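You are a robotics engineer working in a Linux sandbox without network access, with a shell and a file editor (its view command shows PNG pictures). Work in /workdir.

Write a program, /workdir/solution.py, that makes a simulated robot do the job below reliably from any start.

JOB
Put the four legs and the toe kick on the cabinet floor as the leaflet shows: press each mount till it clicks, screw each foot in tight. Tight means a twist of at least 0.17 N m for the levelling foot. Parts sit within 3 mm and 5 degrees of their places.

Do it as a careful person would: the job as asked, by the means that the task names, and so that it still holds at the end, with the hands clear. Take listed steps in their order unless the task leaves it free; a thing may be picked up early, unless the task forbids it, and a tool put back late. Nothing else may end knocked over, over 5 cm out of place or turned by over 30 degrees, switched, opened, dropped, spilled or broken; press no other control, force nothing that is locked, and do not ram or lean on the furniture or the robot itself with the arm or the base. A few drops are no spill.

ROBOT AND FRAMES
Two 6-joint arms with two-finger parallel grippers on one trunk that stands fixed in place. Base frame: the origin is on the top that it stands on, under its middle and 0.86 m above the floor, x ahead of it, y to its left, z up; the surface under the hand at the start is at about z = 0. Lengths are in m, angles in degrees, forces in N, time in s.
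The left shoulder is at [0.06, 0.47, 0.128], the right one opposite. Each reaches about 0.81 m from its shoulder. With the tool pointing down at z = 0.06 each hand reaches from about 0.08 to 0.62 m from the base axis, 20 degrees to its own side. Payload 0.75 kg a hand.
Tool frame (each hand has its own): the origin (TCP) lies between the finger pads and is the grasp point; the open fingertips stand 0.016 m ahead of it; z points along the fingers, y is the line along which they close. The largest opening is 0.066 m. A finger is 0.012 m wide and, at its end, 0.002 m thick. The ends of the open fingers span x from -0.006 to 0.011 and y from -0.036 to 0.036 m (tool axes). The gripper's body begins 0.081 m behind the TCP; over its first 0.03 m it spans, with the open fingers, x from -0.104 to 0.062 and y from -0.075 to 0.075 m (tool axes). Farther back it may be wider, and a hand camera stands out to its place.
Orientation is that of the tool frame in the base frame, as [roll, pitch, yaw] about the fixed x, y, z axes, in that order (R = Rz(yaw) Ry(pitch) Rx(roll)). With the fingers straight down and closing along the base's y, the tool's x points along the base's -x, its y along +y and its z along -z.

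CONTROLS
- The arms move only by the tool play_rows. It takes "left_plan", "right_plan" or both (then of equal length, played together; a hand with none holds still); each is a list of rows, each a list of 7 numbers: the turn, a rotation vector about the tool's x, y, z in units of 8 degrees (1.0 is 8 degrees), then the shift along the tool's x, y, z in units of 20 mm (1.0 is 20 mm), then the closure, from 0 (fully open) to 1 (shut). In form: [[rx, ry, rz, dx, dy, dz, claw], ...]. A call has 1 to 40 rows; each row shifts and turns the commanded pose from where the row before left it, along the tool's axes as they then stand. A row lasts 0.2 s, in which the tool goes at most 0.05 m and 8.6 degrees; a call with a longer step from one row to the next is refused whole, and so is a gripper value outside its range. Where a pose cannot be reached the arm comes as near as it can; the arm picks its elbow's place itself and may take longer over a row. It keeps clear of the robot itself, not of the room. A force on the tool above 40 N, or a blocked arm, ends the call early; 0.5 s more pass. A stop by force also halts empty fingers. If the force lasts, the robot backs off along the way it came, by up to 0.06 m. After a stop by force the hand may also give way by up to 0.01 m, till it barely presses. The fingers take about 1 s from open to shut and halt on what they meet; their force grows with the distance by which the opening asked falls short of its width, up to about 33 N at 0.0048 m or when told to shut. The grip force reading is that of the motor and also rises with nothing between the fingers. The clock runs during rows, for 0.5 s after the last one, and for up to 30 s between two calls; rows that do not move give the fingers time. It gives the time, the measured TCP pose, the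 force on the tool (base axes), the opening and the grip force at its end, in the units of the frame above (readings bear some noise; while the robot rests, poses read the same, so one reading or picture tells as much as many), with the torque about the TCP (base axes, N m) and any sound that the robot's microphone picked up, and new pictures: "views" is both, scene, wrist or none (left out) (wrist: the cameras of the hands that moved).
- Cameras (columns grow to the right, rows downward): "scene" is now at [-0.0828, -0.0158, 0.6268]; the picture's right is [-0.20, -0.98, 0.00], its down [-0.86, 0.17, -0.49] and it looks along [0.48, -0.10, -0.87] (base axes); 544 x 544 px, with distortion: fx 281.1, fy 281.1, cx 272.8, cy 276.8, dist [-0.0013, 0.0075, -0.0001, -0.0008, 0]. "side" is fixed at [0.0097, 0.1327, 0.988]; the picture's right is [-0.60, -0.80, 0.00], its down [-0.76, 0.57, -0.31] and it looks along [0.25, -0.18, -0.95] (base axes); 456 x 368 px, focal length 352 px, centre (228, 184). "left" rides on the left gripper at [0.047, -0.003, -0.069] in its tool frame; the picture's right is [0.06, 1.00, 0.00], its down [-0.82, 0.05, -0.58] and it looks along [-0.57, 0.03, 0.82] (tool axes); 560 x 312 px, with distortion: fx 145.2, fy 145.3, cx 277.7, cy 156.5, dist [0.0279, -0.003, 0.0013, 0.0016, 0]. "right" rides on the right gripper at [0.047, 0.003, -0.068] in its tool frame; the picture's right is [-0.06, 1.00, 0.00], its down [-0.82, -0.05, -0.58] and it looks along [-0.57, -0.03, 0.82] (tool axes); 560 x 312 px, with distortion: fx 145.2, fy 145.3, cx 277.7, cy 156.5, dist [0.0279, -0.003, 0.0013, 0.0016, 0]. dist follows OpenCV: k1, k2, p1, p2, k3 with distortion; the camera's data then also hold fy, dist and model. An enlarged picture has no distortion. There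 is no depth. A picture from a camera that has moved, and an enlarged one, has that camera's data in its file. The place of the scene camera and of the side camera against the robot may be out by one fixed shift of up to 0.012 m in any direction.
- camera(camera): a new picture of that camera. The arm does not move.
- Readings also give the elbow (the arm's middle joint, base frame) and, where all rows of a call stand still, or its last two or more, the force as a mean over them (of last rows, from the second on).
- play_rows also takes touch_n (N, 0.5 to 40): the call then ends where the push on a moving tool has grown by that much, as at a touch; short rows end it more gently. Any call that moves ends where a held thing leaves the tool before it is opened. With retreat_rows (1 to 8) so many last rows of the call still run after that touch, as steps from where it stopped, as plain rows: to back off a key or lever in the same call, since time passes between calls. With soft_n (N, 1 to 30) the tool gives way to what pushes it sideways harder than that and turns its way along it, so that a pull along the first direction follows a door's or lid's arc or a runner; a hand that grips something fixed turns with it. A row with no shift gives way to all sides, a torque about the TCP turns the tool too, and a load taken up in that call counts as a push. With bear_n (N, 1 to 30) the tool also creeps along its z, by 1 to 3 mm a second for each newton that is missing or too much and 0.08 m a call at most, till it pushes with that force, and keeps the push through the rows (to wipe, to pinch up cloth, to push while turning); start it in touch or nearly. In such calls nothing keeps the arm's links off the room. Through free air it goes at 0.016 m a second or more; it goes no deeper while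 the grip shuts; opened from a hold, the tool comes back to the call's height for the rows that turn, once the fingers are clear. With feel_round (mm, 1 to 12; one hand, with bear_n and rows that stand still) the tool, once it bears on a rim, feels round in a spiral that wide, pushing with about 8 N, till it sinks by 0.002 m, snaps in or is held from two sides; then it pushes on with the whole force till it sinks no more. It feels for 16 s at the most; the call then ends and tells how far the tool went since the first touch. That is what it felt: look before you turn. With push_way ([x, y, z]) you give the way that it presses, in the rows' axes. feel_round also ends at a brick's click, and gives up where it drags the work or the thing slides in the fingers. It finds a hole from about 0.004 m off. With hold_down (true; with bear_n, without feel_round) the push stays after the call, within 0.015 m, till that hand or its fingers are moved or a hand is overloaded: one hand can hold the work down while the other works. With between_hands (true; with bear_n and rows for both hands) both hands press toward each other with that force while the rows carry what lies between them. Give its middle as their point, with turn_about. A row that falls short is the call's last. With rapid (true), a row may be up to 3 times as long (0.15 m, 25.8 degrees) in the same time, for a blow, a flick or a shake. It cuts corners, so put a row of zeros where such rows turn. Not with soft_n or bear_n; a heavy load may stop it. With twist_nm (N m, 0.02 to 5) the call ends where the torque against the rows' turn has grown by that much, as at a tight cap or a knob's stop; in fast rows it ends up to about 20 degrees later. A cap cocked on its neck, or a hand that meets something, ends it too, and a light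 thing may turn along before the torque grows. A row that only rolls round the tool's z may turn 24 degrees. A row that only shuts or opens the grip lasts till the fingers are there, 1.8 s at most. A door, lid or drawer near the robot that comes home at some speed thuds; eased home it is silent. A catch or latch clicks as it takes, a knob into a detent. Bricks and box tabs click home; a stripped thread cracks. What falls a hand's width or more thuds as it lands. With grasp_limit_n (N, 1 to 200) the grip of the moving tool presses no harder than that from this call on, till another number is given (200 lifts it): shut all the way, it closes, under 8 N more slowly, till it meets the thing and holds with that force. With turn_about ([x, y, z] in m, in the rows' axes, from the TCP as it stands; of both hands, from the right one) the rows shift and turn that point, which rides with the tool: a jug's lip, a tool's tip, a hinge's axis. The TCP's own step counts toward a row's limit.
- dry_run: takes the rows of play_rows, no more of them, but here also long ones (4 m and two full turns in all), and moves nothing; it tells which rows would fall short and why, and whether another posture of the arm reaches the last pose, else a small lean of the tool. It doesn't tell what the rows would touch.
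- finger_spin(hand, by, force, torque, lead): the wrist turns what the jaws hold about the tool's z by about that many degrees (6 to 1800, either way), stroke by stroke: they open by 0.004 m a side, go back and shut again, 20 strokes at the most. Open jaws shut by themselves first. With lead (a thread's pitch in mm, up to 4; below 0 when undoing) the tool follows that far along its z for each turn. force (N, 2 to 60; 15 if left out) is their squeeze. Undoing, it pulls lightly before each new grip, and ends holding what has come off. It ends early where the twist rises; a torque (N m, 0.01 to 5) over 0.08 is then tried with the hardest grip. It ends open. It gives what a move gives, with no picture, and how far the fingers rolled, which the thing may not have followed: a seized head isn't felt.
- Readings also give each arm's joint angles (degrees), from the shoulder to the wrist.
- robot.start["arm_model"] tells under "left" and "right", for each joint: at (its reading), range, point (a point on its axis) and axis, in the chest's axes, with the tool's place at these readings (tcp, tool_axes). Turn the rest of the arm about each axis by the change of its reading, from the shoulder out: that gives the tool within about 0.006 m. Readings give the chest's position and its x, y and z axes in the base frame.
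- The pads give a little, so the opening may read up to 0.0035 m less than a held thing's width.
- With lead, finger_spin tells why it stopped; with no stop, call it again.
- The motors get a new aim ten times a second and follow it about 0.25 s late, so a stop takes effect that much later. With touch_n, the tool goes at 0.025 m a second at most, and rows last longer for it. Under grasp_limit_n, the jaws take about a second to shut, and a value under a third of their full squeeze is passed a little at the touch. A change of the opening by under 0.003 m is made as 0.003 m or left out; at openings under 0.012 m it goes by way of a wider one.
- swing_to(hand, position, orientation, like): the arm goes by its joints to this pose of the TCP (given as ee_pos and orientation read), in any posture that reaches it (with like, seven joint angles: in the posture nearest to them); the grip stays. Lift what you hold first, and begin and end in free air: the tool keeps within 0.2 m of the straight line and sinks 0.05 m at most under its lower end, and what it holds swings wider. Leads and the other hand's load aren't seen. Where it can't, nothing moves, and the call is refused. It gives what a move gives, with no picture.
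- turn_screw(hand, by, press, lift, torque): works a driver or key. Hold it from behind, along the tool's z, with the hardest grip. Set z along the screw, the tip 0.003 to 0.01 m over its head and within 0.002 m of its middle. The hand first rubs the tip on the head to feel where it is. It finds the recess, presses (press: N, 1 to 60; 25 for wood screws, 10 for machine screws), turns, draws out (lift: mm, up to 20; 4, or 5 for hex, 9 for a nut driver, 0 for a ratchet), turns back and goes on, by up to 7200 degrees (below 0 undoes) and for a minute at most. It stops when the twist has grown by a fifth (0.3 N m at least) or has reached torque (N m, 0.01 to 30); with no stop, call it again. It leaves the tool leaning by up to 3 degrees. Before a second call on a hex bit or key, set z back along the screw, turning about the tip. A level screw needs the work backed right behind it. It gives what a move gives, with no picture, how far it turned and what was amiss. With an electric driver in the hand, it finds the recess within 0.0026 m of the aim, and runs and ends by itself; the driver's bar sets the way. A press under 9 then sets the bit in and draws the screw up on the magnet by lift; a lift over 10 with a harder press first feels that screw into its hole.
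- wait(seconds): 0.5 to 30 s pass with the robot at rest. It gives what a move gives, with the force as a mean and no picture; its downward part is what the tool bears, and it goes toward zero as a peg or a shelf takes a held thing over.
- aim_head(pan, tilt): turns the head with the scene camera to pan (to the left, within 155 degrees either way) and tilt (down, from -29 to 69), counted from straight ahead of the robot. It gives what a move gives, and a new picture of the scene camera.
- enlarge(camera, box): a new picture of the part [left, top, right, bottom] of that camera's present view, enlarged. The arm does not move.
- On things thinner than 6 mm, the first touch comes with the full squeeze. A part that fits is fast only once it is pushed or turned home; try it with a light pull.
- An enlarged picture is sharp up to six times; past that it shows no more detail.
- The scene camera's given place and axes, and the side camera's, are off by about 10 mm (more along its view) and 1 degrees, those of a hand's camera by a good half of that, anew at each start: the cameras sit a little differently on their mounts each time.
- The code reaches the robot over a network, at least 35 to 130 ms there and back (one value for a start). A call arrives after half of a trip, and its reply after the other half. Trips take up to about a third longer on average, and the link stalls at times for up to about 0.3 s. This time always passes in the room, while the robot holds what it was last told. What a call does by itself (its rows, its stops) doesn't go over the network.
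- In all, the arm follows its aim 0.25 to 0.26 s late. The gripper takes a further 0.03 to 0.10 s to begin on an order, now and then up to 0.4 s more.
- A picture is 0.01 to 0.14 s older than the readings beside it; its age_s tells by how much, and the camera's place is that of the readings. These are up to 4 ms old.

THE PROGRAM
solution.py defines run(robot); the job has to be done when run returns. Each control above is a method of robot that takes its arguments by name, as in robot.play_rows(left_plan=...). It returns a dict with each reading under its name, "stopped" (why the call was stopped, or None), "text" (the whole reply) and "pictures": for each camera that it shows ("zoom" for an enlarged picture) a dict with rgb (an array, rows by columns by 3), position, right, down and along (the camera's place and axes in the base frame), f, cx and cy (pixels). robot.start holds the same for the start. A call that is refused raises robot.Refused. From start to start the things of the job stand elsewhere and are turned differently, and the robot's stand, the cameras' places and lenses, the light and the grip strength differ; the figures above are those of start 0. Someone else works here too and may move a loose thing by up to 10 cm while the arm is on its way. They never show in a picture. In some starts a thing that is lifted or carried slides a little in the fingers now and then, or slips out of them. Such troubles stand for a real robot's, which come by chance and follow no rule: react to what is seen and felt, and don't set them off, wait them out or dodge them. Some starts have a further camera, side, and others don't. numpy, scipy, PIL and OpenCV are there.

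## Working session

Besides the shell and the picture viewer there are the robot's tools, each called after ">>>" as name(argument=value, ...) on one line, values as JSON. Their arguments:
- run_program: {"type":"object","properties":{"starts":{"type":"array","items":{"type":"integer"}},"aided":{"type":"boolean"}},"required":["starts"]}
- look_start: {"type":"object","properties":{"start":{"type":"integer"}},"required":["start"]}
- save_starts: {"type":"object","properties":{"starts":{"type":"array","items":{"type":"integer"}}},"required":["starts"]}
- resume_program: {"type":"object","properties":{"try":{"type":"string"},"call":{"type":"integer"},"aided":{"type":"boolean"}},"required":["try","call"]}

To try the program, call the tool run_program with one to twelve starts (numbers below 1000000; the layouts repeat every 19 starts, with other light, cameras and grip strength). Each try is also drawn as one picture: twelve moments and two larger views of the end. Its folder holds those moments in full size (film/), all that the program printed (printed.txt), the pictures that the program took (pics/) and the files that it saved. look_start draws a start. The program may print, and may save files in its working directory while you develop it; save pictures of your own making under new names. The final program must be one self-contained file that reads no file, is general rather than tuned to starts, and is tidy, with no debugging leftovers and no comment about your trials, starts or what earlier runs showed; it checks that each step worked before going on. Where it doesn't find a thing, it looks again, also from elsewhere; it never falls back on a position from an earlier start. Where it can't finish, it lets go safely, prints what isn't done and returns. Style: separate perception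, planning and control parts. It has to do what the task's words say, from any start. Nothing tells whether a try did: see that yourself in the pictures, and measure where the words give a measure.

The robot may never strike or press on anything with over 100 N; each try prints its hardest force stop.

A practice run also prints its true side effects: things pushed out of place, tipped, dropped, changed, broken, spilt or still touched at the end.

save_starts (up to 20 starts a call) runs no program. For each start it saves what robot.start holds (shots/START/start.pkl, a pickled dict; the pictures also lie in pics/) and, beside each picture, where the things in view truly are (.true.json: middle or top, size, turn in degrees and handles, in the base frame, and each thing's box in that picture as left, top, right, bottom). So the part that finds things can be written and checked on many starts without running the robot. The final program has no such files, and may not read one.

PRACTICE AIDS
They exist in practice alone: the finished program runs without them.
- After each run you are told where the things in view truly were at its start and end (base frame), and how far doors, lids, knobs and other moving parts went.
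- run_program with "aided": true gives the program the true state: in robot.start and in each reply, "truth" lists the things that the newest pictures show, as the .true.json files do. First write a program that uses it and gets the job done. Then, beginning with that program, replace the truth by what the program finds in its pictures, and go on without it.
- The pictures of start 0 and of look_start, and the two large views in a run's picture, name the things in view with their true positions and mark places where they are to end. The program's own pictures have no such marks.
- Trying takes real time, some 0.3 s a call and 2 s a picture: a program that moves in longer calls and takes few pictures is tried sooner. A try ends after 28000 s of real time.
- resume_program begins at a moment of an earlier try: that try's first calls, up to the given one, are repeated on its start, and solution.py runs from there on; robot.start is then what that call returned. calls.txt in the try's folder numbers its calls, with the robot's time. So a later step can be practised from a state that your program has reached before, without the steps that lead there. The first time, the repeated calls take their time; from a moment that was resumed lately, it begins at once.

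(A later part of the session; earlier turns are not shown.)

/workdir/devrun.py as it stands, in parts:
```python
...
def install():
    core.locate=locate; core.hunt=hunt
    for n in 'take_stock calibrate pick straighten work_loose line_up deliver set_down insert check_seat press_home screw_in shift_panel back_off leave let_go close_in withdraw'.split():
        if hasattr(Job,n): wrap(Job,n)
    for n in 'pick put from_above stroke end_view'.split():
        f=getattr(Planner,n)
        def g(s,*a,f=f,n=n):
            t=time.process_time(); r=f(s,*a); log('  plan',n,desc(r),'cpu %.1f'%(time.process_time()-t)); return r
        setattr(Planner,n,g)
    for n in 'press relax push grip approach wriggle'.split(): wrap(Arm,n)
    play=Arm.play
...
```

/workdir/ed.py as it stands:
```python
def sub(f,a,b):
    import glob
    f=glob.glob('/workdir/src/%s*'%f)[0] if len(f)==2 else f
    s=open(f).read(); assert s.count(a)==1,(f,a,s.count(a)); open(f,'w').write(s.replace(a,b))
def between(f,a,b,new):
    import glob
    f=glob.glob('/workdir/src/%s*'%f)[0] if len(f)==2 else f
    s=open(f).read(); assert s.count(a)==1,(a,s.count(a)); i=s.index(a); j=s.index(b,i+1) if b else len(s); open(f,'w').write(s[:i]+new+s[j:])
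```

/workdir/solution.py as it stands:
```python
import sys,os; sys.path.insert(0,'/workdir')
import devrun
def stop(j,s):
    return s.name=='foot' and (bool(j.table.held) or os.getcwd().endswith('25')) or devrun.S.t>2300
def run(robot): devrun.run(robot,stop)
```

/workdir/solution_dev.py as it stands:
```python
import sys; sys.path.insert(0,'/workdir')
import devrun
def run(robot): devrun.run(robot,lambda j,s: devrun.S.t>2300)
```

```bash
cd /workdir && sed -i 's/check_seat press_home screw_in/check_seat press_home twist_home grip_placed screw_in/' devrun.py && cp solution_dev.py solution.py && cp -r src src_039 && export OMP_NUM_THREADS=1 && timeout 300 python t11.py 9 2>&1 | tail -20
```

```text
9 views [7, 7] shift [0.1  0.08 0.  ]
   m:l0.9/0°(1.4s) >3/0° m:r1.0/0°(0.9s) >1/0° t:l4.1/0°(1.5s) DOWN0° t:l4.7/9°(1.7s) DOWN0° f:l6.1/15°(5.2s) DOWN0° SHIFT m:r1.6/17°(1.4s) >0/10° m:l1.9/27°(0.9s) >2/10° t:l0.5/0°(0.3s) >2/0° t:l0.3/0°(0.2s) >3/0° t:r1.1/9°(0.3s) >0/10° t:l5.1/2°(0.3s) >1/50° toe k:l6.7/29°(1.6s) DOWN0° toe k:l3.3/10°(0.3s) >0/10° f:l0.5/0°(0.5s) >3/0° Sl330 f:r1.4/10°(1.8s) >0/10° Sl330 f:l2.5/18°(1.7s) >1/30° Sl330 f:r4.7/39°(0.4s) >2/40° Sl330
   cpu 72 move 546 [] 
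```

>>> run_program(starts=[75,94,72,91,47,85,44,42,32,29,36,39], aided=true)

```text
start 75: the program ran to its end; ended at 1650 s after 1178 calls; force stops 0; side effects: none; picture: runs/039_start75/film.png
truly, at the start (base frame, m): cabinet floor panel middle [0.338, 0.07, 0.023], turned -89.0 degrees; leg tube middle [0.347, 0.297, 0.054], turned 174.0 degrees; leg tube middle [0.361, -0.127, 0.054], turned -89.0 degrees; leg tube middle [0.398, 0.337, 0.054], turned 86.0 degrees; leg tube middle [0.385, -0.178, 0.054], turned 123.0 degrees; toe kick middle [0.51, 0.073, 0.054], turned -89.0 degrees; leg mount middle [0.247, 0.266, 0.035], turned -89.0 degrees; levelling foot middle [0.463, 0.269, 0.032], turned -89.0 degrees; leg mount middle [0.184, -0.118, 0.025], turned 50.0 degrees; levelling foot middle [0.538, -0.114, 0.03], turned 101.0 degrees; leg mount middle [0.267, 0.349, 0.036], turned -97.0 degrees; levelling foot middle [0.511, 0.357, 0.033], turned -81.0 degrees; leg mount middle [0.308, -0.188, 0.035], turned -89.0 degrees; levelling foot middle [0.524, -0.185, 0.032], turned -89.0 degrees; plinth legs kit board middle [0.382, 0.071, 0.018], turned -89.0 degrees; plinth legs leaflet middle [0.683, 0.038, 0.133], turned -89.0 degrees
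truly, at the end (base frame, m): cabinet floor panel middle [0.314, 0.062, 0.023], turned -83.0 degrees; leg tube middle [0.346, 0.166, 0.078], turned -22.0 degrees; leg tube middle [0.37, -0.032, 0.078], turned -27.0 degrees; leg tube middle [0.223, 0.151, 0.078], turned 45.0 degrees; leg tube middle [0.246, -0.047, 0.078], turned -79.0 degrees; toe kick middle [0.373, 0.069, 0.072], turned -83.0 degrees; leg mount middle [0.222, 0.151, 0.041], turned -101.0 degrees; levelling foot middle [0.346, 0.166, 0.114], turned 78.0 degrees; leg mount middle [0.37, -0.032, 0.041], turned -145.0 degrees; levelling foot middle [0.37, -0.032, 0.114], turned 166.0 degrees; leg mount middle [0.347, 0.166, 0.041], turned -109.0 degrees; levelling foot middle [0.483, 0.371, 0.039], turned -76.0 degrees; leg mount middle [0.246, -0.047, 0.041], turned -95.0 degrees; levelling foot middle [0.246, -0.047, 0.114], turned 74.0 degrees; bored cabinet door middle [0.375, 0.65, 0.01], turned -90.0 degrees
Trouble: the left arm did not get where it should.
Trouble: the foot is not in the fingers.
Trouble: the foot is not in the fingers.
Trouble: the foot is not in the fingers.
Trouble: the foot is not in the fingers.
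Trouble: the foot is not in the fingers.
Trouble: the foot is not in the fingers.
Trouble: the foot is not in the fingers.
Trouble: the foot is not where it seemed to be.
Trouble: the foot is not in the fingers.
Trouble: the foot is not in the fingers.
Trouble: the foot is not in the fingers.
mount: done
tube: done
toe kick: done
foot: 1 not fitted

start 94: the program ran to its end; ended at 664 s after 570 calls; force stops 0; side effects: none; picture: runs/039_start94/film.png
truly, at the start (base frame, m): cabinet floor panel middle [0.338, 0.07, 0.023], turned -89.0 degrees; leg tube middle [0.348, 0.297, 0.054], turned 174.0 degrees; leg tube middle [0.361, -0.127, 0.054], turned -89.0 degrees; leg tube middle [0.398, 0.337, 0.054], turned 86.0 degrees; leg tube middle [0.385, -0.178, 0.054], turned 123.0 degrees; toe kick middle [0.51, 0.073, 0.054], turned -89.0 degrees; leg mount middle [0.247, 0.265, 0.035], turned -89.0 degrees; levelling foot middle [0.463, 0.269, 0.032], turned -89.0 degrees; leg mount middle [0.183, -0.118, 0.025], turned 50.0 degrees; levelling foot middle [0.538, -0.114, 0.03], turned 101.0 degrees; leg mount middle [0.267, 0.349, 0.036], turned -97.0 degrees; levelling foot middle [0.512, 0.357, 0.033], turned -81.0 degrees; leg mount middle [0.308, -0.189, 0.035], turned -89.0 degrees; levelling foot middle [0.524, -0.185, 0.032], turned -89.0 degrees; plinth legs kit board middle [0.382, 0.071, 0.018], turned -89.0 degrees; cup hinge middle [0.62, 0.435, 0.022], turned -95.0 degrees
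truly, at the end (base frame, m): cabinet floor panel middle [0.327, 0.053, 0.023], turned -84.0 degrees; leg tube middle [0.362, 0.157, 0.078], turned 161.0 degrees; leg tube middle [0.383, -0.042, 0.078], turned -98.0 degrees; leg tube middle [0.237, 0.143, 0.078], turned 41.0 degrees; leg tube middle [0.259, -0.056, 0.078], turned 146.0 degrees; toe kick middle [0.492, 0.071, 0.035], turned -87.0 degrees; leg mount middle [0.237, 0.143, 0.041], turned -97.0 degrees; levelling foot middle [0.463, 0.269, 0.032], turned -89.0 degrees; leg mount middle [0.383, -0.042, 0.041], turned -82.0 degrees; levelling foot middle [0.538, -0.114, 0.03], turned 101.0 degrees; leg mount middle [0.361, 0.157, 0.041], turned -103.0 degrees; levelling foot middle [0.512, 0.357, 0.033], turned -78.0 degrees; leg mount middle [0.259, -0.056, 0.041], turned -80.0 degrees; levelling foot middle [0.524, -0.185, 0.032], turned -89.0 degrees; bored cabinet door middle [0.375, 0.65, 0.01], turned -90.0 degrees
Trouble: the toe kick is not in the fingers.
Trouble: no grasp of the toe kick was found.
Trouble: no grasp of the toe kick was found.
Trouble: no grasp of the toe kick was found.
Trouble: no grasp of the toe kick was found.
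Trouble: no grasp of the toe kick was found.
Trouble: no grasp of the toe kick was found.
Trouble: no grasp of the toe kick was found.
Trouble: no grasp of the toe kick was found.
Trouble: no grasp of the toe kick was found.
Trouble: no grasp of the toe kick was found.
mount: done
tube: done
toe kick: 1 not fitted
foot: 4 not fitted

start 72: the program ran to its end; ended at 684 s after 609 calls; force stops 0; side effects: none; picture: runs/039_start72/film.png
truly, at the start (base frame, m): cabinet floor panel middle [0.291, -0.04, 0.023], turned -90.0 degrees; leg tube middle [0.287, 0.152, 0.054], turned 133.0 degrees; leg tube middle [0.486, -0.239, 0.054], turned -74.0 degrees; leg tube middle [0.365, 0.218, 0.054], turned -90.0 degrees; leg tube middle [0.318, -0.313, 0.054], turned -117.0 degrees; toe kick middle [0.462, -0.04, 0.054], turned -90.0 degrees; leg mount middle [0.146, 0.192, 0.02], turned -155.0 degrees; levelling foot middle [0.419, 0.157, 0.032], turned -90.0 degrees; leg mount middle [0.18, -0.281, 0.034], turned -178.0 degrees; levelling foot middle [0.419, -0.237, 0.032], turned -90.0 degrees; leg mount middle [0.276, 0.295, 0.02], turned -69.0 degrees; levelling foot middle [0.519, 0.215, 0.023], turned 145.0 degrees; leg mount middle [0.257, -0.298, 0.035], turned -90.0 degrees; levelling foot middle [0.491, -0.324, 0.033], turned -30.0 degrees; plinth legs kit board middle [0.335, -0.04, 0.018], turned -90.0 degrees; plinth legs leaflet middle [0.635, -0.04, 0.133], turned -90.0 degrees
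truly, at the end (base frame, m): cabinet floor panel middle [0.292, -0.042, 0.023], turned -91.0 degrees; leg tube middle [0.339, 0.056, 0.079], turned 132.0 degrees; leg tube middle [0.335, -0.144, 0.079], turned -56.0 degrees; leg tube middle [0.214, 0.06, 0.078], turned -128.0 degrees; leg tube middle [0.209, -0.14, 0.078], turned -91.0 degrees; toe kick middle [0.352, -0.044, 0.072], turned -91.0 degrees; leg mount middle [0.214, 0.06, 0.041], turned -159.0 degrees; levelling foot middle [0.419, 0.157, 0.032], turned -90.0 degrees; leg mount middle [0.21, -0.14, 0.041], turned -164.0 degrees; levelling foot middle [0.419, -0.237, 0.032], turned -90.0 degrees; leg mount middle [0.339, 0.057, 0.041], turned -42.0 degrees; levelling foot middle [0.519, 0.215, 0.023], turned 150.0 degrees; leg mount middle [0.335, -0.143, 0.041], turned -93.0 degrees; levelling foot middle [0.491, -0.324, 0.033], turned -29.0 degrees; bored cabinet door middle [0.325, 0.55, 0.01], turned -90.0 degrees; cup hinge middle [0.567, 0.408, 0.022], turned -92.0 degrees
Trouble: the toe kick is not in its seat.
Trouble: no grasp of the toe kick was found.
Trouble: the tube is not in its seat.
Trouble: the tube is not in its seat.
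Trouble: the mount is not in its seat.
Trouble: the mount is not in its seat.
Trouble: the mount is not where it seemed to be.
Trouble: the cabinet floor is not in sight.
Trouble: the cabinet floor is not in sight.
Trouble: the cabinet floor is not in sight.
Trouble: the cabinet floor is not in sight.
mount: 2 not fitted
tube: 4 not fitted
toe kick: 1 not fitted
foot: 4 not fitted

start 91: the program ran to its end; ended at 1326 s after 968 calls; force stops 0; side effects: none; picture: runs/039_start91/film.png
truly, at the start (base frame, m): cabinet floor panel middle [0.291, -0.04, 0.023], turned -90.0 degrees; leg tube middle [0.287, 0.152, 0.054], turned 133.0 degrees; leg tube middle [0.486, -0.239, 0.054], turned -74.0 degrees; leg tube middle [0.365, 0.218, 0.054], turned -90.0 degrees; leg tube middle [0.318, -0.313, 0.054], turned -117.0 degrees; toe kick middle [0.462, -0.04, 0.054], turned -90.0 degrees; leg mount middle [0.146, 0.192, 0.02], turned -155.0 degrees; levelling foot middle [0.419, 0.157, 0.032], turned -90.0 degrees; leg mount middle [0.18, -0.281, 0.034], turned -178.0 degrees; levelling foot middle [0.419, -0.237, 0.032], turned -90.0 degrees; leg mount middle [0.276, 0.295, 0.02], turned -69.0 degrees; levelling foot middle [0.519, 0.215, 0.023], turned 145.0 degrees; leg mount middle [0.257, -0.298, 0.035], turned -90.0 degrees; levelling foot middle [0.491, -0.324, 0.033], turned -30.0 degrees; plinth legs kit board middle [0.335, -0.04, 0.018], turned -90.0 degrees; plinth legs leaflet middle [0.635, -0.04, 0.133], turned -90.0 degrees
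truly, at the end (base frame, m): cabinet floor panel middle [0.291, -0.037, 0.023], turned -90.0 degrees; leg tube middle [0.337, 0.063, 0.078], turned -96.0 degrees; leg tube middle [0.336, -0.138, 0.078], turned 7.0 degrees; leg tube middle [0.211, 0.063, 0.078], turned 102.0 degrees; leg tube middle [0.211, -0.137, 0.078], turned -119.0 degrees; toe kick middle [0.351, -0.038, 0.072], turned -90.0 degrees; leg mount middle [0.212, 0.063, 0.041], turned -174.0 degrees; levelling foot middle [0.211, 0.063, 0.114], turned 94.0 degrees; leg mount middle [0.211, -0.137, 0.041], turned -178.0 degrees; levelling foot middle [0.336, -0.138, 0.114], turned -23.0 degrees; leg mount middle [0.337, 0.063, 0.041], turned -76.0 degrees; levelling foot middle [0.337, 0.063, 0.114], turned -20.0 degrees; leg mount middle [0.336, -0.137, 0.041], turned -92.0 degrees; levelling foot middle [0.211, -0.137, 0.114], turned 4.0 degrees; bored cabinet door middle [0.325, 0.55, 0.01], turned -90.0 degrees; cup hinge middle [0.567, 0.408, 0.022], turned -92.0 degrees
Trouble: the foot is not in the fingers.
Trouble: the foot is not where it seemed to be.
mount: done
tube: done
toe kick: done
foot: done

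start 47: the program ran to its end; ended at 1602 s after 1190 calls; force stops 0; side effects: none; picture: runs/039_start47/film.png
truly, at the start (base frame, m): cabinet floor panel middle [0.216, 0.028, 0.023], turned 178.0 degrees; leg tube middle [0.441, 0.111, 0.054], turned 173.0 degrees; leg tube middle [0.515, -0.135, 0.054], turned -48.0 degrees; leg tube middle [0.584, 0.24, 0.042], turned -68.0 degrees; leg tube middle [0.412, 0.035, 0.054], turned 11.0 degrees; toe kick middle [0.512, 0.06, 0.054], turned -90.0 degrees; leg mount middle [0.26, 0.206, 0.034], turned 71.0 degrees; levelling foot middle [0.436, 0.248, 0.031], turned -107.0 degrees; leg mount middle [0.218, -0.19, 0.034], turned -54.0 degrees; levelling foot middle [0.424, -0.112, 0.03], turned 31.0 degrees; leg mount middle [0.351, 0.335, 0.034], turned -119.0 degrees; levelling foot middle [0.499, 0.386, 0.017], turned 138.0 degrees; leg mount middle [0.406, -0.207, 0.034], turned -80.0 degrees; levelling foot middle [0.523, -0.198, 0.032], turned -90.0 degrees; plinth legs kit board middle [0.385, 0.06, 0.018], turned -90.0 degrees; plinth legs leaflet middle [0.685, 0.06, 0.133], turned -90.0 degrees
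truly, at the end (base frame, m): cabinet floor panel middle [0.312, 0.11, 0.023], turned 179.0 degrees; leg tube middle [0.214, 0.192, 0.078], turned -23.0 degrees; leg tube middle [0.211, 0.067, 0.078], turned 164.0 degrees; leg tube middle [0.411, 0.063, 0.078], turned -142.0 degrees; leg tube middle [0.414, 0.188, 0.078], turned 14.0 degrees; toe kick middle [0.311, 0.051, 0.072], turned 179.0 degrees; leg mount middle [0.414, 0.189, 0.04], turned 73.0 degrees; levelling foot middle [0.414, 0.188, 0.114], turned 22.0 degrees; leg mount middle [0.411, 0.064, 0.04], turned -58.0 degrees; levelling foot middle [0.211, 0.067, 0.114], turned -83.0 degrees; leg mount middle [0.214, 0.192, 0.04], turned -162.0 degrees; levelling foot middle [0.411, 0.063, 0.114], turned -161.0 degrees; leg mount middle [0.211, 0.067, 0.04], turned -108.0 degrees; levelling foot middle [0.214, 0.192, 0.114], turned 75.0 degrees; bored cabinet door middle [0.375, 0.65, 0.01], turned -90.0 degrees
Trouble: the foot is not in its seat.
Trouble: the foot does not get tight.
mount: done
tube: done
toe kick: done
foot: done

start 85: the program ran to its end; ended at 1472 s after 1070 calls; force stops 0; side effects: none; picture: runs/039_start85/film.png
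truly, at the start (base frame, m): cabinet floor panel middle [0.216, 0.028, 0.023], turned 178.0 degrees; leg tube middle [0.441, 0.111, 0.054], turned 173.0 degrees; leg tube middle [0.515, -0.135, 0.054], turned -48.0 degrees; leg tube middle [0.584, 0.24, 0.042], turned -68.0 degrees; leg tube middle [0.412, 0.035, 0.054], turned 12.0 degrees; toe kick middle [0.512, 0.06, 0.054], turned -90.0 degrees; leg mount middle [0.26, 0.206, 0.034], turned 71.0 degrees; levelling foot middle [0.436, 0.248, 0.031], turned -107.0 degrees; leg mount middle [0.218, -0.19, 0.034], turned -54.0 degrees; levelling foot middle [0.424, -0.112, 0.03], turned 31.0 degrees; leg mount middle [0.351, 0.335, 0.034], turned -119.0 degrees; levelling foot middle [0.499, 0.386, 0.017], turned 138.0 degrees; leg mount middle [0.406, -0.207, 0.034], turned -80.0 degrees; levelling foot middle [0.523, -0.198, 0.032], turned -90.0 degrees; plinth legs kit board middle [0.385, 0.06, 0.018], turned -90.0 degrees; plinth legs leaflet middle [0.685, 0.06, 0.133], turned -90.0 degrees
truly, at the end (base frame, m): cabinet floor panel middle [0.317, 0.11, 0.023], turned -179.0 degrees; leg tube middle [0.416, 0.191, 0.078], turned 50.0 degrees; leg tube middle [0.218, 0.063, 0.078], turned 117.0 degrees; leg tube middle [0.418, 0.066, 0.078], turned 179.0 degrees; leg tube middle [0.216, 0.188, 0.078], turned 129.0 degrees; toe kick middle [0.318, 0.051, 0.072], turned -179.0 degrees; leg mount middle [0.416, 0.191, 0.04], turned 59.0 degrees; levelling foot middle [0.416, 0.191, 0.114], turned 119.0 degrees; leg mount middle [0.418, 0.066, 0.04], turned -64.0 degrees; levelling foot middle [0.218, 0.063, 0.114], turned -153.0 degrees; leg mount middle [0.216, 0.188, 0.04], turned -159.0 degrees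; levelling foot middle [0.418, 0.066, 0.114], turned 155.0 degrees; leg mount middle [0.218, 0.063, 0.04], turned -69.0 degrees; levelling foot middle [0.216, 0.188, 0.114], turned -4.0 degrees; bored cabinet door middle [0.375, 0.65, 0.01], turned -90.0 degrees
Trouble: the foot is not where it seemed to be.
mount: done
tube: done
toe kick: done
foot: done

start 44: the program ran to its end; ended at 1264 s after 943 calls; force stops 0; side effects: none; picture: runs/039_start44/film.png
truly, at the start (base frame, m): cabinet floor panel middle [0.279, 0.007, 0.023], turned -92.0 degrees; leg tube middle [0.323, 0.184, 0.054], turned 103.0 degrees; leg tube middle [0.281, -0.172, 0.054], turned -8.0 degrees; leg tube middle [0.388, 0.249, 0.054], turned 139.0 degrees; leg tube middle [0.345, -0.253, 0.054], turned -92.0 degrees; toe kick middle [0.45, 0.002, 0.054], turned -92.0 degrees; leg mount middle [0.224, 0.205, 0.034], turned 82.0 degrees; levelling foot middle [0.457, 0.22, 0.031], turned -14.0 degrees; leg mount middle [0.155, -0.253, 0.034], turned -100.0 degrees; levelling foot middle [0.401, -0.193, 0.032], turned -92.0 degrees; leg mount middle [0.271, 0.291, 0.036], turned -19.0 degrees; levelling foot middle [0.453, 0.338, 0.017], turned -4.0 degrees; leg mount middle [0.28, -0.257, 0.034], turned 50.0 degrees; levelling foot middle [0.506, -0.283, 0.017], turned 16.0 degrees; plinth legs kit board middle [0.323, 0.006, 0.018], turned -92.0 degrees; plinth legs leaflet middle [0.624, 0.01, 0.133], turned -90.0 degrees
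truly, at the end (base frame, m): cabinet floor panel middle [0.279, 0.009, 0.023], turned -92.0 degrees; leg tube middle [0.327, 0.107, 0.078], turned 161.0 degrees; leg tube middle [0.321, -0.093, 0.078], turned 80.0 degrees; leg tube middle [0.203, 0.112, 0.078], turned 95.0 degrees; leg tube middle [0.196, -0.088, 0.078], turned 37.0 degrees; toe kick middle [0.339, 0.006, 0.072], turned -92.0 degrees; leg mount middle [0.203, 0.112, 0.041], turned 63.0 degrees; levelling foot middle [0.327, 0.107, 0.114], turned -3.0 degrees; leg mount middle [0.196, -0.088, 0.041], turned -113.0 degrees; levelling foot middle [0.321, -0.093, 0.114], turned 6.0 degrees; leg mount middle [0.328, 0.107, 0.041], turned -44.0 degrees; levelling foot middle [0.196, -0.088, 0.114], turned -104.0 degrees; leg mount middle [0.321, -0.093, 0.041], turned 61.0 degrees; levelling foot middle [0.203, 0.112, 0.114], turned 83.0 degrees; bored cabinet door middle [0.325, 0.6, 0.01], turned -90.0 degrees; cup hinge middle [0.567, 0.458, 0.022], turned -92.0 degrees
mount: done
tube: done
toe kick: done
foot: done

start 42: the program ran to its end; ended at 1267 s after 1000 calls; force stops 0; side effects: none; picture: runs/039_start42/film.png
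truly, at the start (base frame, m): cabinet floor panel middle [0.291, 0.01, 0.023], turned -90.0 degrees; leg tube middle [0.318, 0.242, 0.054], turned -175.0 degrees; leg tube middle [0.33, -0.207, 0.054], turned -113.0 degrees; leg tube middle [0.268, 0.183, 0.054], turned 70.0 degrees; leg tube middle [0.386, -0.255, 0.054], turned 100.0 degrees; toe kick middle [0.462, 0.01, 0.054], turned -90.0 degrees; leg mount middle [0.15, 0.216, 0.02], turned 49.0 degrees; levelling foot middle [0.419, 0.207, 0.032], turned -90.0 degrees; leg mount middle [0.167, -0.253, 0.034], turned 147.0 degrees; levelling foot middle [0.419, -0.187, 0.032], turned -90.0 degrees; leg mount middle [0.257, 0.268, 0.035], turned -90.0 degrees; levelling foot middle [0.465, 0.33, 0.017], turned 128.0 degrees; leg mount middle [0.257, -0.248, 0.035], turned -90.0 degrees; levelling foot middle [0.473, -0.248, 0.032], turned -90.0 degrees; plinth legs kit board middle [0.335, 0.01, 0.018], turned -90.0 degrees; plinth legs leaflet middle [0.633, -0.014, 0.133], turned -91.0 degrees
truly, at the end (base frame, m): cabinet floor panel middle [0.293, 0.011, 0.023], turned -90.0 degrees; leg tube middle [0.212, 0.111, 0.078], turned 23.0 degrees; leg tube middle [0.338, -0.089, 0.078], turned -59.0 degrees; leg tube middle [0.338, 0.111, 0.078], turned 164.0 degrees; leg tube middle [0.213, -0.089, 0.078], turned -78.0 degrees; toe kick middle [0.353, 0.01, 0.072], turned -90.0 degrees; leg mount middle [0.213, 0.111, 0.041], turned 39.0 degrees; levelling foot middle [0.212, 0.111, 0.114], turned 104.0 degrees; leg mount middle [0.213, -0.089, 0.041], turned 139.0 degrees; levelling foot middle [0.338, -0.089, 0.114], turned -23.0 degrees; leg mount middle [0.338, 0.111, 0.041], turned -111.0 degrees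; levelling foot middle [0.338, 0.111, 0.114], turned 66.0 degrees; leg mount middle [0.338, -0.089, 0.041], turned -105.0 degrees; levelling foot middle [0.213, -0.089, 0.114], turned 82.0 degrees; bored cabinet door middle [0.325, 0.6, 0.01], turned -90.0 degrees; cup hinge middle [0.567, 0.458, 0.022], turned -92.0 degrees
Trouble: the hand met something on its way.
mount: done
tube: done
toe kick: done
foot: done

start 32: the program ran to its end; ended at 1313 s after 981 calls; force stops 0; side effects: none; picture: runs/039_start32/film.png
truly, at the start (base frame, m): cabinet floor panel middle [0.291, 0.01, 0.023], turned -90.0 degrees; leg tube middle [0.361, 0.198, 0.054], turned -88.0 degrees; leg tube middle [0.357, -0.193, 0.054], turned -73.0 degrees; leg tube middle [0.4, 0.273, 0.054], turned -108.0 degrees; leg tube middle [0.119, -0.254, 0.015], turned 95.0 degrees; toe kick middle [0.459, 0.019, 0.054], turned 89.0 degrees; leg mount middle [0.184, 0.327, 0.025], turned 138.0 degrees; levelling foot middle [0.419, 0.207, 0.032], turned -90.0 degrees; leg mount middle [0.236, -0.208, 0.035], turned 58.0 degrees; levelling foot middle [0.419, -0.187, 0.032], turned -90.0 degrees; leg mount middle [0.284, 0.292, 0.036], turned 99.0 degrees; levelling foot middle [0.494, 0.213, 0.03], turned -75.0 degrees; leg mount middle [0.362, -0.261, 0.034], turned -79.0 degrees; levelling foot middle [0.441, -0.271, 0.031], turned 19.0 degrees; plinth legs kit board middle [0.335, 0.01, 0.018], turned -90.0 degrees; plinth legs leaflet middle [0.635, 0.01, 0.133], turned -90.0 degrees
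truly, at the end (base frame, m): cabinet floor panel middle [0.292, 0.009, 0.023], turned -90.0 degrees; leg tube middle [0.337, 0.109, 0.078], turned -46.0 degrees; leg tube middle [0.211, -0.09, 0.078], turned -29.0 degrees; leg tube middle [0.212, 0.11, 0.078], turned -13.0 degrees; leg tube middle [0.336, -0.091, 0.078], turned -60.0 degrees; toe kick middle [0.351, 0.009, 0.072], turned -90.0 degrees; leg mount middle [0.337, 0.109, 0.041], turned 92.0 degrees; levelling foot middle [0.337, 0.109, 0.114], turned -105.0 degrees; leg mount middle [0.211, -0.09, 0.041], turned 57.0 degrees; levelling foot middle [0.211, -0.09, 0.114], turned -39.0 degrees; leg mount middle [0.212, 0.11, 0.041], turned 61.0 degrees; levelling foot middle [0.212, 0.11, 0.114], turned 27.0 degrees; leg mount middle [0.336, -0.091, 0.041], turned -82.0 degrees; levelling foot middle [0.336, -0.091, 0.114], turned 163.0 degrees; bored cabinet door middle [0.325, 0.6, 0.01], turned -90.0 degrees; cup hinge middle [0.567, 0.458, 0.022], turned -92.0 degrees
mount: done
tube: done
toe kick: done
foot: done

start 29: the program ran to its end; ended at 1350 s after 997 calls; force stops 0; side effects: none; picture: runs/039_start29/film.png
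truly, at the start (base frame, m): cabinet floor panel middle [0.273, 0.06, 0.023], turned 90.0 degrees; leg tube middle [0.453, 0.009, 0.054], turned 107.0 degrees; leg tube middle [0.381, -0.137, 0.054], turned 99.0 degrees; leg tube middle [0.431, 0.09, 0.054], turned 158.0 degrees; leg tube middle [0.219, -0.21, 0.054], turned -136.0 degrees; toe kick middle [0.512, 0.06, 0.054], turned -90.0 degrees; leg mount middle [0.19, 0.241, 0.02], turned 97.0 degrees; levelling foot middle [0.469, 0.257, 0.032], turned -90.0 degrees; leg mount middle [0.173, -0.118, 0.026], turned 118.0 degrees; levelling foot middle [0.469, -0.137, 0.032], turned -90.0 degrees; leg mount middle [0.322, 0.343, 0.036], turned 126.0 degrees; levelling foot middle [0.569, 0.312, 0.023], turned -115.0 degrees; leg mount middle [0.307, -0.198, 0.035], turned -90.0 degrees; levelling foot middle [0.523, -0.198, 0.032], turned -90.0 degrees; plinth legs kit board middle [0.385, 0.06, 0.018], turned -90.0 degrees; plinth legs leaflet middle [0.678, 0.052, 0.133], turned -91.0 degrees
truly, at the end (base frame, m): cabinet floor panel middle [0.274, 0.061, 0.023], turned 90.0 degrees; leg tube middle [0.229, 0.16, 0.078], turned 96.0 degrees; leg tube middle [0.354, -0.039, 0.078], turned -179.0 degrees; leg tube middle [0.353, 0.161, 0.078], turned 154.0 degrees; leg tube middle [0.229, -0.039, 0.078], turned 29.0 degrees; toe kick middle [0.215, 0.06, 0.072], turned 90.0 degrees; leg mount middle [0.353, 0.161, 0.041], turned 140.0 degrees; levelling foot middle [0.354, 0.16, 0.114], turned -127.0 degrees; leg mount middle [0.354, -0.039, 0.041], turned -168.0 degrees; levelling foot middle [0.354, -0.039, 0.114], turned -1.0 degrees; leg mount middle [0.228, 0.161, 0.041], turned 77.0 degrees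; levelling foot middle [0.229, 0.16, 0.114], turned -162.0 degrees; leg mount middle [0.229, -0.039, 0.041], turned -69.0 degrees; levelling foot middle [0.229, -0.039, 0.114], turned 142.0 degrees; bored cabinet door middle [0.375, 0.65, 0.01], turned -90.0 degrees
mount: done
tube: done
toe kick: done
foot: done

start 36: the program ran to its end; ended at 1343 s after 1028 calls; force stops 0; side effects: none; picture: runs/039_start36/film.png
truly, at the start (base frame, m): cabinet floor panel middle [0.341, -0.09, 0.023], turned -90.0 degrees; leg tube middle [0.349, 0.096, 0.054], turned 56.0 degrees; leg tube middle [0.396, -0.291, 0.054], turned 105.0 degrees; leg tube middle [0.529, 0.117, 0.054], turned 114.0 degrees; leg tube middle [0.415, -0.348, 0.054], turned -90.0 degrees; toe kick middle [0.513, -0.09, 0.054], turned -90.0 degrees; leg mount middle [0.253, 0.107, 0.035], turned -90.0 degrees; levelling foot middle [0.469, 0.107, 0.032], turned -90.0 degrees; leg mount middle [0.2, -0.296, 0.027], turned 44.0 degrees; levelling foot middle [0.469, -0.287, 0.032], turned -90.0 degrees; leg mount middle [0.321, 0.193, 0.036], turned -173.0 degrees; levelling foot middle [0.48, 0.19, 0.03], turned -84.0 degrees; leg mount middle [0.32, -0.319, 0.034], turned 67.0 degrees; levelling foot middle [0.552, -0.354, 0.031], turned 128.0 degrees; plinth legs kit board middle [0.385, -0.09, 0.018], turned -90.0 degrees; plinth legs leaflet middle [0.671, -0.075, 0.133], turned -90.0 degrees
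truly, at the end (base frame, m): cabinet floor panel middle [0.315, -0.054, 0.023], turned -90.0 degrees; leg tube middle [0.236, 0.046, 0.078], turned 30.0 degrees; leg tube middle [0.36, -0.154, 0.078], turned 94.0 degrees; leg tube middle [0.361, 0.045, 0.078], turned -177.0 degrees; leg tube middle [0.235, -0.154, 0.078], turned 10.0 degrees; toe kick middle [0.375, -0.055, 0.072], turned -90.0 degrees; leg mount middle [0.236, 0.046, 0.04], turned -94.0 degrees; levelling foot middle [0.361, 0.045, 0.114], turned -51.0 degrees; leg mount middle [0.36, -0.154, 0.04], turned -28.0 degrees; levelling foot middle [0.36, -0.154, 0.114], turned -102.0 degrees; leg mount middle [0.361, 0.046, 0.04], turned 162.0 degrees; levelling foot middle [0.236, 0.046, 0.114], turned -118.0 degrees; leg mount middle [0.235, -0.154, 0.04], turned 58.0 degrees; levelling foot middle [0.235, -0.154, 0.114], turned -131.0 degrees; bored cabinet door middle [0.375, 0.5, 0.01], turned -90.0 degrees
mount: done
tube: done
toe kick: done
foot: done

start 39: the program ran to its end; ended at 1394 s after 1058 calls; force stops 2, the hardest at 44 N; side effects: none; picture: runs/039_start39/film.png
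truly, at the start (base frame, m): cabinet floor panel middle [0.238, -0.03, 0.023], turned -180.0 degrees; leg tube middle [0.356, 0.156, 0.054], turned -106.0 degrees; leg tube middle [0.504, -0.267, 0.054], turned -150.0 degrees; leg tube middle [0.351, 0.232, 0.054], turned 145.0 degrees; leg tube middle [0.365, -0.298, 0.054], turned -90.0 degrees; toe kick middle [0.462, -0.04, 0.054], turned -90.0 degrees; leg mount middle [0.181, 0.202, 0.034], turned -2.0 degrees; levelling foot middle [0.419, 0.157, 0.032], turned -90.0 degrees; leg mount middle [0.148, -0.267, 0.02], turned -155.0 degrees; levelling foot middle [0.419, -0.237, 0.032], turned -90.0 degrees; leg mount middle [0.257, 0.218, 0.035], turned -90.0 degrees; levelling foot middle [0.473, 0.218, 0.032], turned -90.0 degrees; leg mount middle [0.257, -0.298, 0.035], turned -90.0 degrees; levelling foot middle [0.435, -0.314, 0.031], turned -96.0 degrees; plinth legs kit board middle [0.335, -0.04, 0.018], turned -90.0 degrees; plinth legs leaflet middle [0.635, -0.04, 0.133], turned -90.0 degrees
truly, at the end (base frame, m): cabinet floor panel middle [0.259, 0.028, 0.023], turned -166.0 degrees; leg tube middle [0.337, 0.13, 0.078], turned 64.0 degrees; leg tube middle [0.241, -0.082, 0.074], turned -155.0 degrees; leg tube middle [0.143, 0.081, 0.078], turned 102.0 degrees; leg tube middle [0.172, -0.038, 0.079], turned 103.0 degrees; toe kick middle [0.273, -0.026, 0.067], turned -163.0 degrees; leg mount middle [0.337, 0.13, 0.04], turned 9.0 degrees; levelling foot middle [0.143, 0.081, 0.114], turned -148.0 degrees; leg mount middle [0.367, 0.009, 0.04], turned -156.0 degrees; levelling foot middle [0.171, -0.037, 0.115], turned 164.0 degrees; leg mount middle [0.143, 0.082, 0.04], turned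 -109.0 degrees; levelling foot middle [0.337, 0.13, 0.114], turned 65.0 degrees; leg mount middle [0.173, -0.04, 0.04], turned -72.0 degrees; levelling foot middle [0.247, -0.069, 0.117], turned -45.0 degrees; plinth legs kit board middle [0.335, -0.037, 0.018], turned -90.0 degrees; bored cabinet door middle [0.325, 0.55, 0.01], turned -90.0 degrees
Trouble: the seat of the foot cannot be made out.
Trouble: the hand met something on its way.
Trouble: the hand met something on its way.
Trouble: the toe kick is not in its seat.
Trouble: no grasp of the toe kick was found.
Trouble: the tube is not in its seat.
Trouble: the seat of the tube cannot be made out.
Trouble: the seat of the tube cannot be made out.
Trouble: the hand met something on its way.
Trouble: the hand met something on its way.
Trouble: the right arm did not get where it should.
The right hand is not clear: the hand met something on its way.
mount: 1 not fitted
tube: 1 not fitted
toe kick: 1 not fitted
foot: 4 not fitted
```

```bash
cd /workdir && cat lg.sh && grep -n "TROUBLE\|== STEP" runs/039_start39/log.txt | awk '!s[$0]++' | cut -c1-130 | head -70
```

```text
# lg.sh run from to [all]  : log lines between call numbers
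awk -v a=$2 -v b=$3 '$1>=a && $1<=b' runs/$1/log.txt | if [ -z "$4" ]; then grep -v '  \. [lr] '; else cat; fi | sed 's/  */ /g; s/ cpu 0\.[0-9]//' | cut -c1-${W:-200}
84:  54   92.1 == STEP mount home 0 placed 0
105:  66  114.8 == STEP mount home 0 placed 0
146:  95  143.2 == STEP mount home 1 placed 1
168: 108  164.9 == STEP mount home 1 placed 1
207: 135  191.6 == STEP mount home 2 placed 2
256: 162  219.0 == STEP mount home 2 placed 2
278: 175  240.2 == STEP mount home 2 placed 2
314: 199  263.1 == STEP mount home 3 placed 3
336: 212  284.4 == STEP mount home 3 placed 3
393: 246  313.9 == STEP tube home 4 placed 4
415: 259  332.9 == STEP tube home 4 placed 4
464: 295  370.2 == STEP tube home 5 placed 5
489: 311  390.3 == STEP tube home 5 placed 5
537: 346  426.4 == STEP tube home 6 placed 6
561: 361  448.5 == STEP tube home 6 placed 6
609: 396  484.3 == STEP tube home 7 placed 7
629: 407  497.8 == STEP tube home 7 placed 7
693: 451  537.8 == STEP toe kick home 8 placed 8
716: 465  556.9 == STEP toe kick home 8 placed 8
787: 517  608.8 == STEP foot home 9 placed 9
809: 530  629.3 == STEP foot home 9 placed 9
843: 550  649.5 == STEP foot home 9 placed 10
960: 625  768.2 == STEP foot home 10 placed 10
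983: 639  795.2 == STEP foot home 10 placed 10
1019: 661  817.2 == STEP foot home 10 placed 11
1097: 711  896.2 == STEP foot home 11 placed 11
1118: 723  912.5 == STEP foot home 11 placed 11
1156: 748  935.5 == STEP foot home 11 placed 12
1258: 814 1039.7 == STEP foot home 12 placed 12
1282: 827 1064.3 == STEP foot home 12 placed 12
1319: 853 1091.3       !! TROUBLE the seat of the foot cannot be made out
1320: 853 1091.3     !! TROUBLE the seat of the foot cannot be made out
1321: 853 1091.3   !! TROUBLE the seat of the foot cannot be made out
1351: 875 1106.6 == STEP toe kick home 11 placed 12
1360: 878 1117.9     !! TROUBLE the hand met something on its way
1361: 878 1117.9   !! TROUBLE the hand met something on its way
1379: 890 1125.3 == STEP toe kick home 11 placed 12
1388: 893 1135.8     !! TROUBLE the hand met something on its way
1389: 893 1135.8   !! TROUBLE the hand met something on its way
1407: 905 1143.1 == STEP toe kick home 11 placed 12
1429: 916 1163.5 == STEP toe kick home 11 placed 12
1438: 920 1167.7     !! TROUBLE the toe kick is not in its seat
1439: 920 1167.7   !! TROUBLE the toe kick is not in its seat
1455: 930 1174.1 == STEP toe kick home 11 placed 11
1458: 930 1174.1   !! TROUBLE no grasp of the toe kick was found
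1486: 948 1204.7 == STEP tube home 10 placed 11
1495: 951 1213.2       !! TROUBLE the tube is not in its seat
1496: 951 1213.2     !! TROUBLE the tube is not in its seat
1497: 951 1213.2   !! TROUBLE the tube is not in its seat
1518: 963 1222.6 == STEP tube home 10 placed 10
1542: 976 1251.9 == STEP tube home 10 placed 10
1551: 979 1256.9       !! TROUBLE the seat of the tube cannot be made out
1552: 979 1256.9     !! TROUBLE the seat of the tube cannot be made out
1553: 979 1256.9   !! TROUBLE the seat of the tube cannot be made out
1572: 991 1268.5 == STEP tube home 10 placed 10
1581: 994 1281.3       !! TROUBLE the seat of the tube cannot be made out
1582: 994 1281.3     !! TROUBLE the seat of the tube cannot be made out
1583: 994 1281.3   !! TROUBLE the seat of the tube cannot be made out
1618:1015 1302.7 == STEP mount home 6 placed 10
1627:1018 1323.3     !! TROUBLE the hand met something on its way
1628:1018 1323.3   !! TROUBLE the hand met something on its way
1649:1030 1335.1 == STEP mount home 6 placed 10
1665:1040 1361.2     !! TROUBLE the hand met something on its way
1666:1040 1361.2   !! TROUBLE the hand met something on its way
1687:1052 1369.2 == STEP mount home 6 placed 10
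1692:1053 1385.0     !! TROUBLE the right arm did not get where it should
1693:1053 1385.0   !! TROUBLE the right arm did not get where it should
1708:1058 1393.4       !! TROUBLE the hand met something on its way
1709:1058 1393.4     !! TROUBLE the hand met something on its way
```

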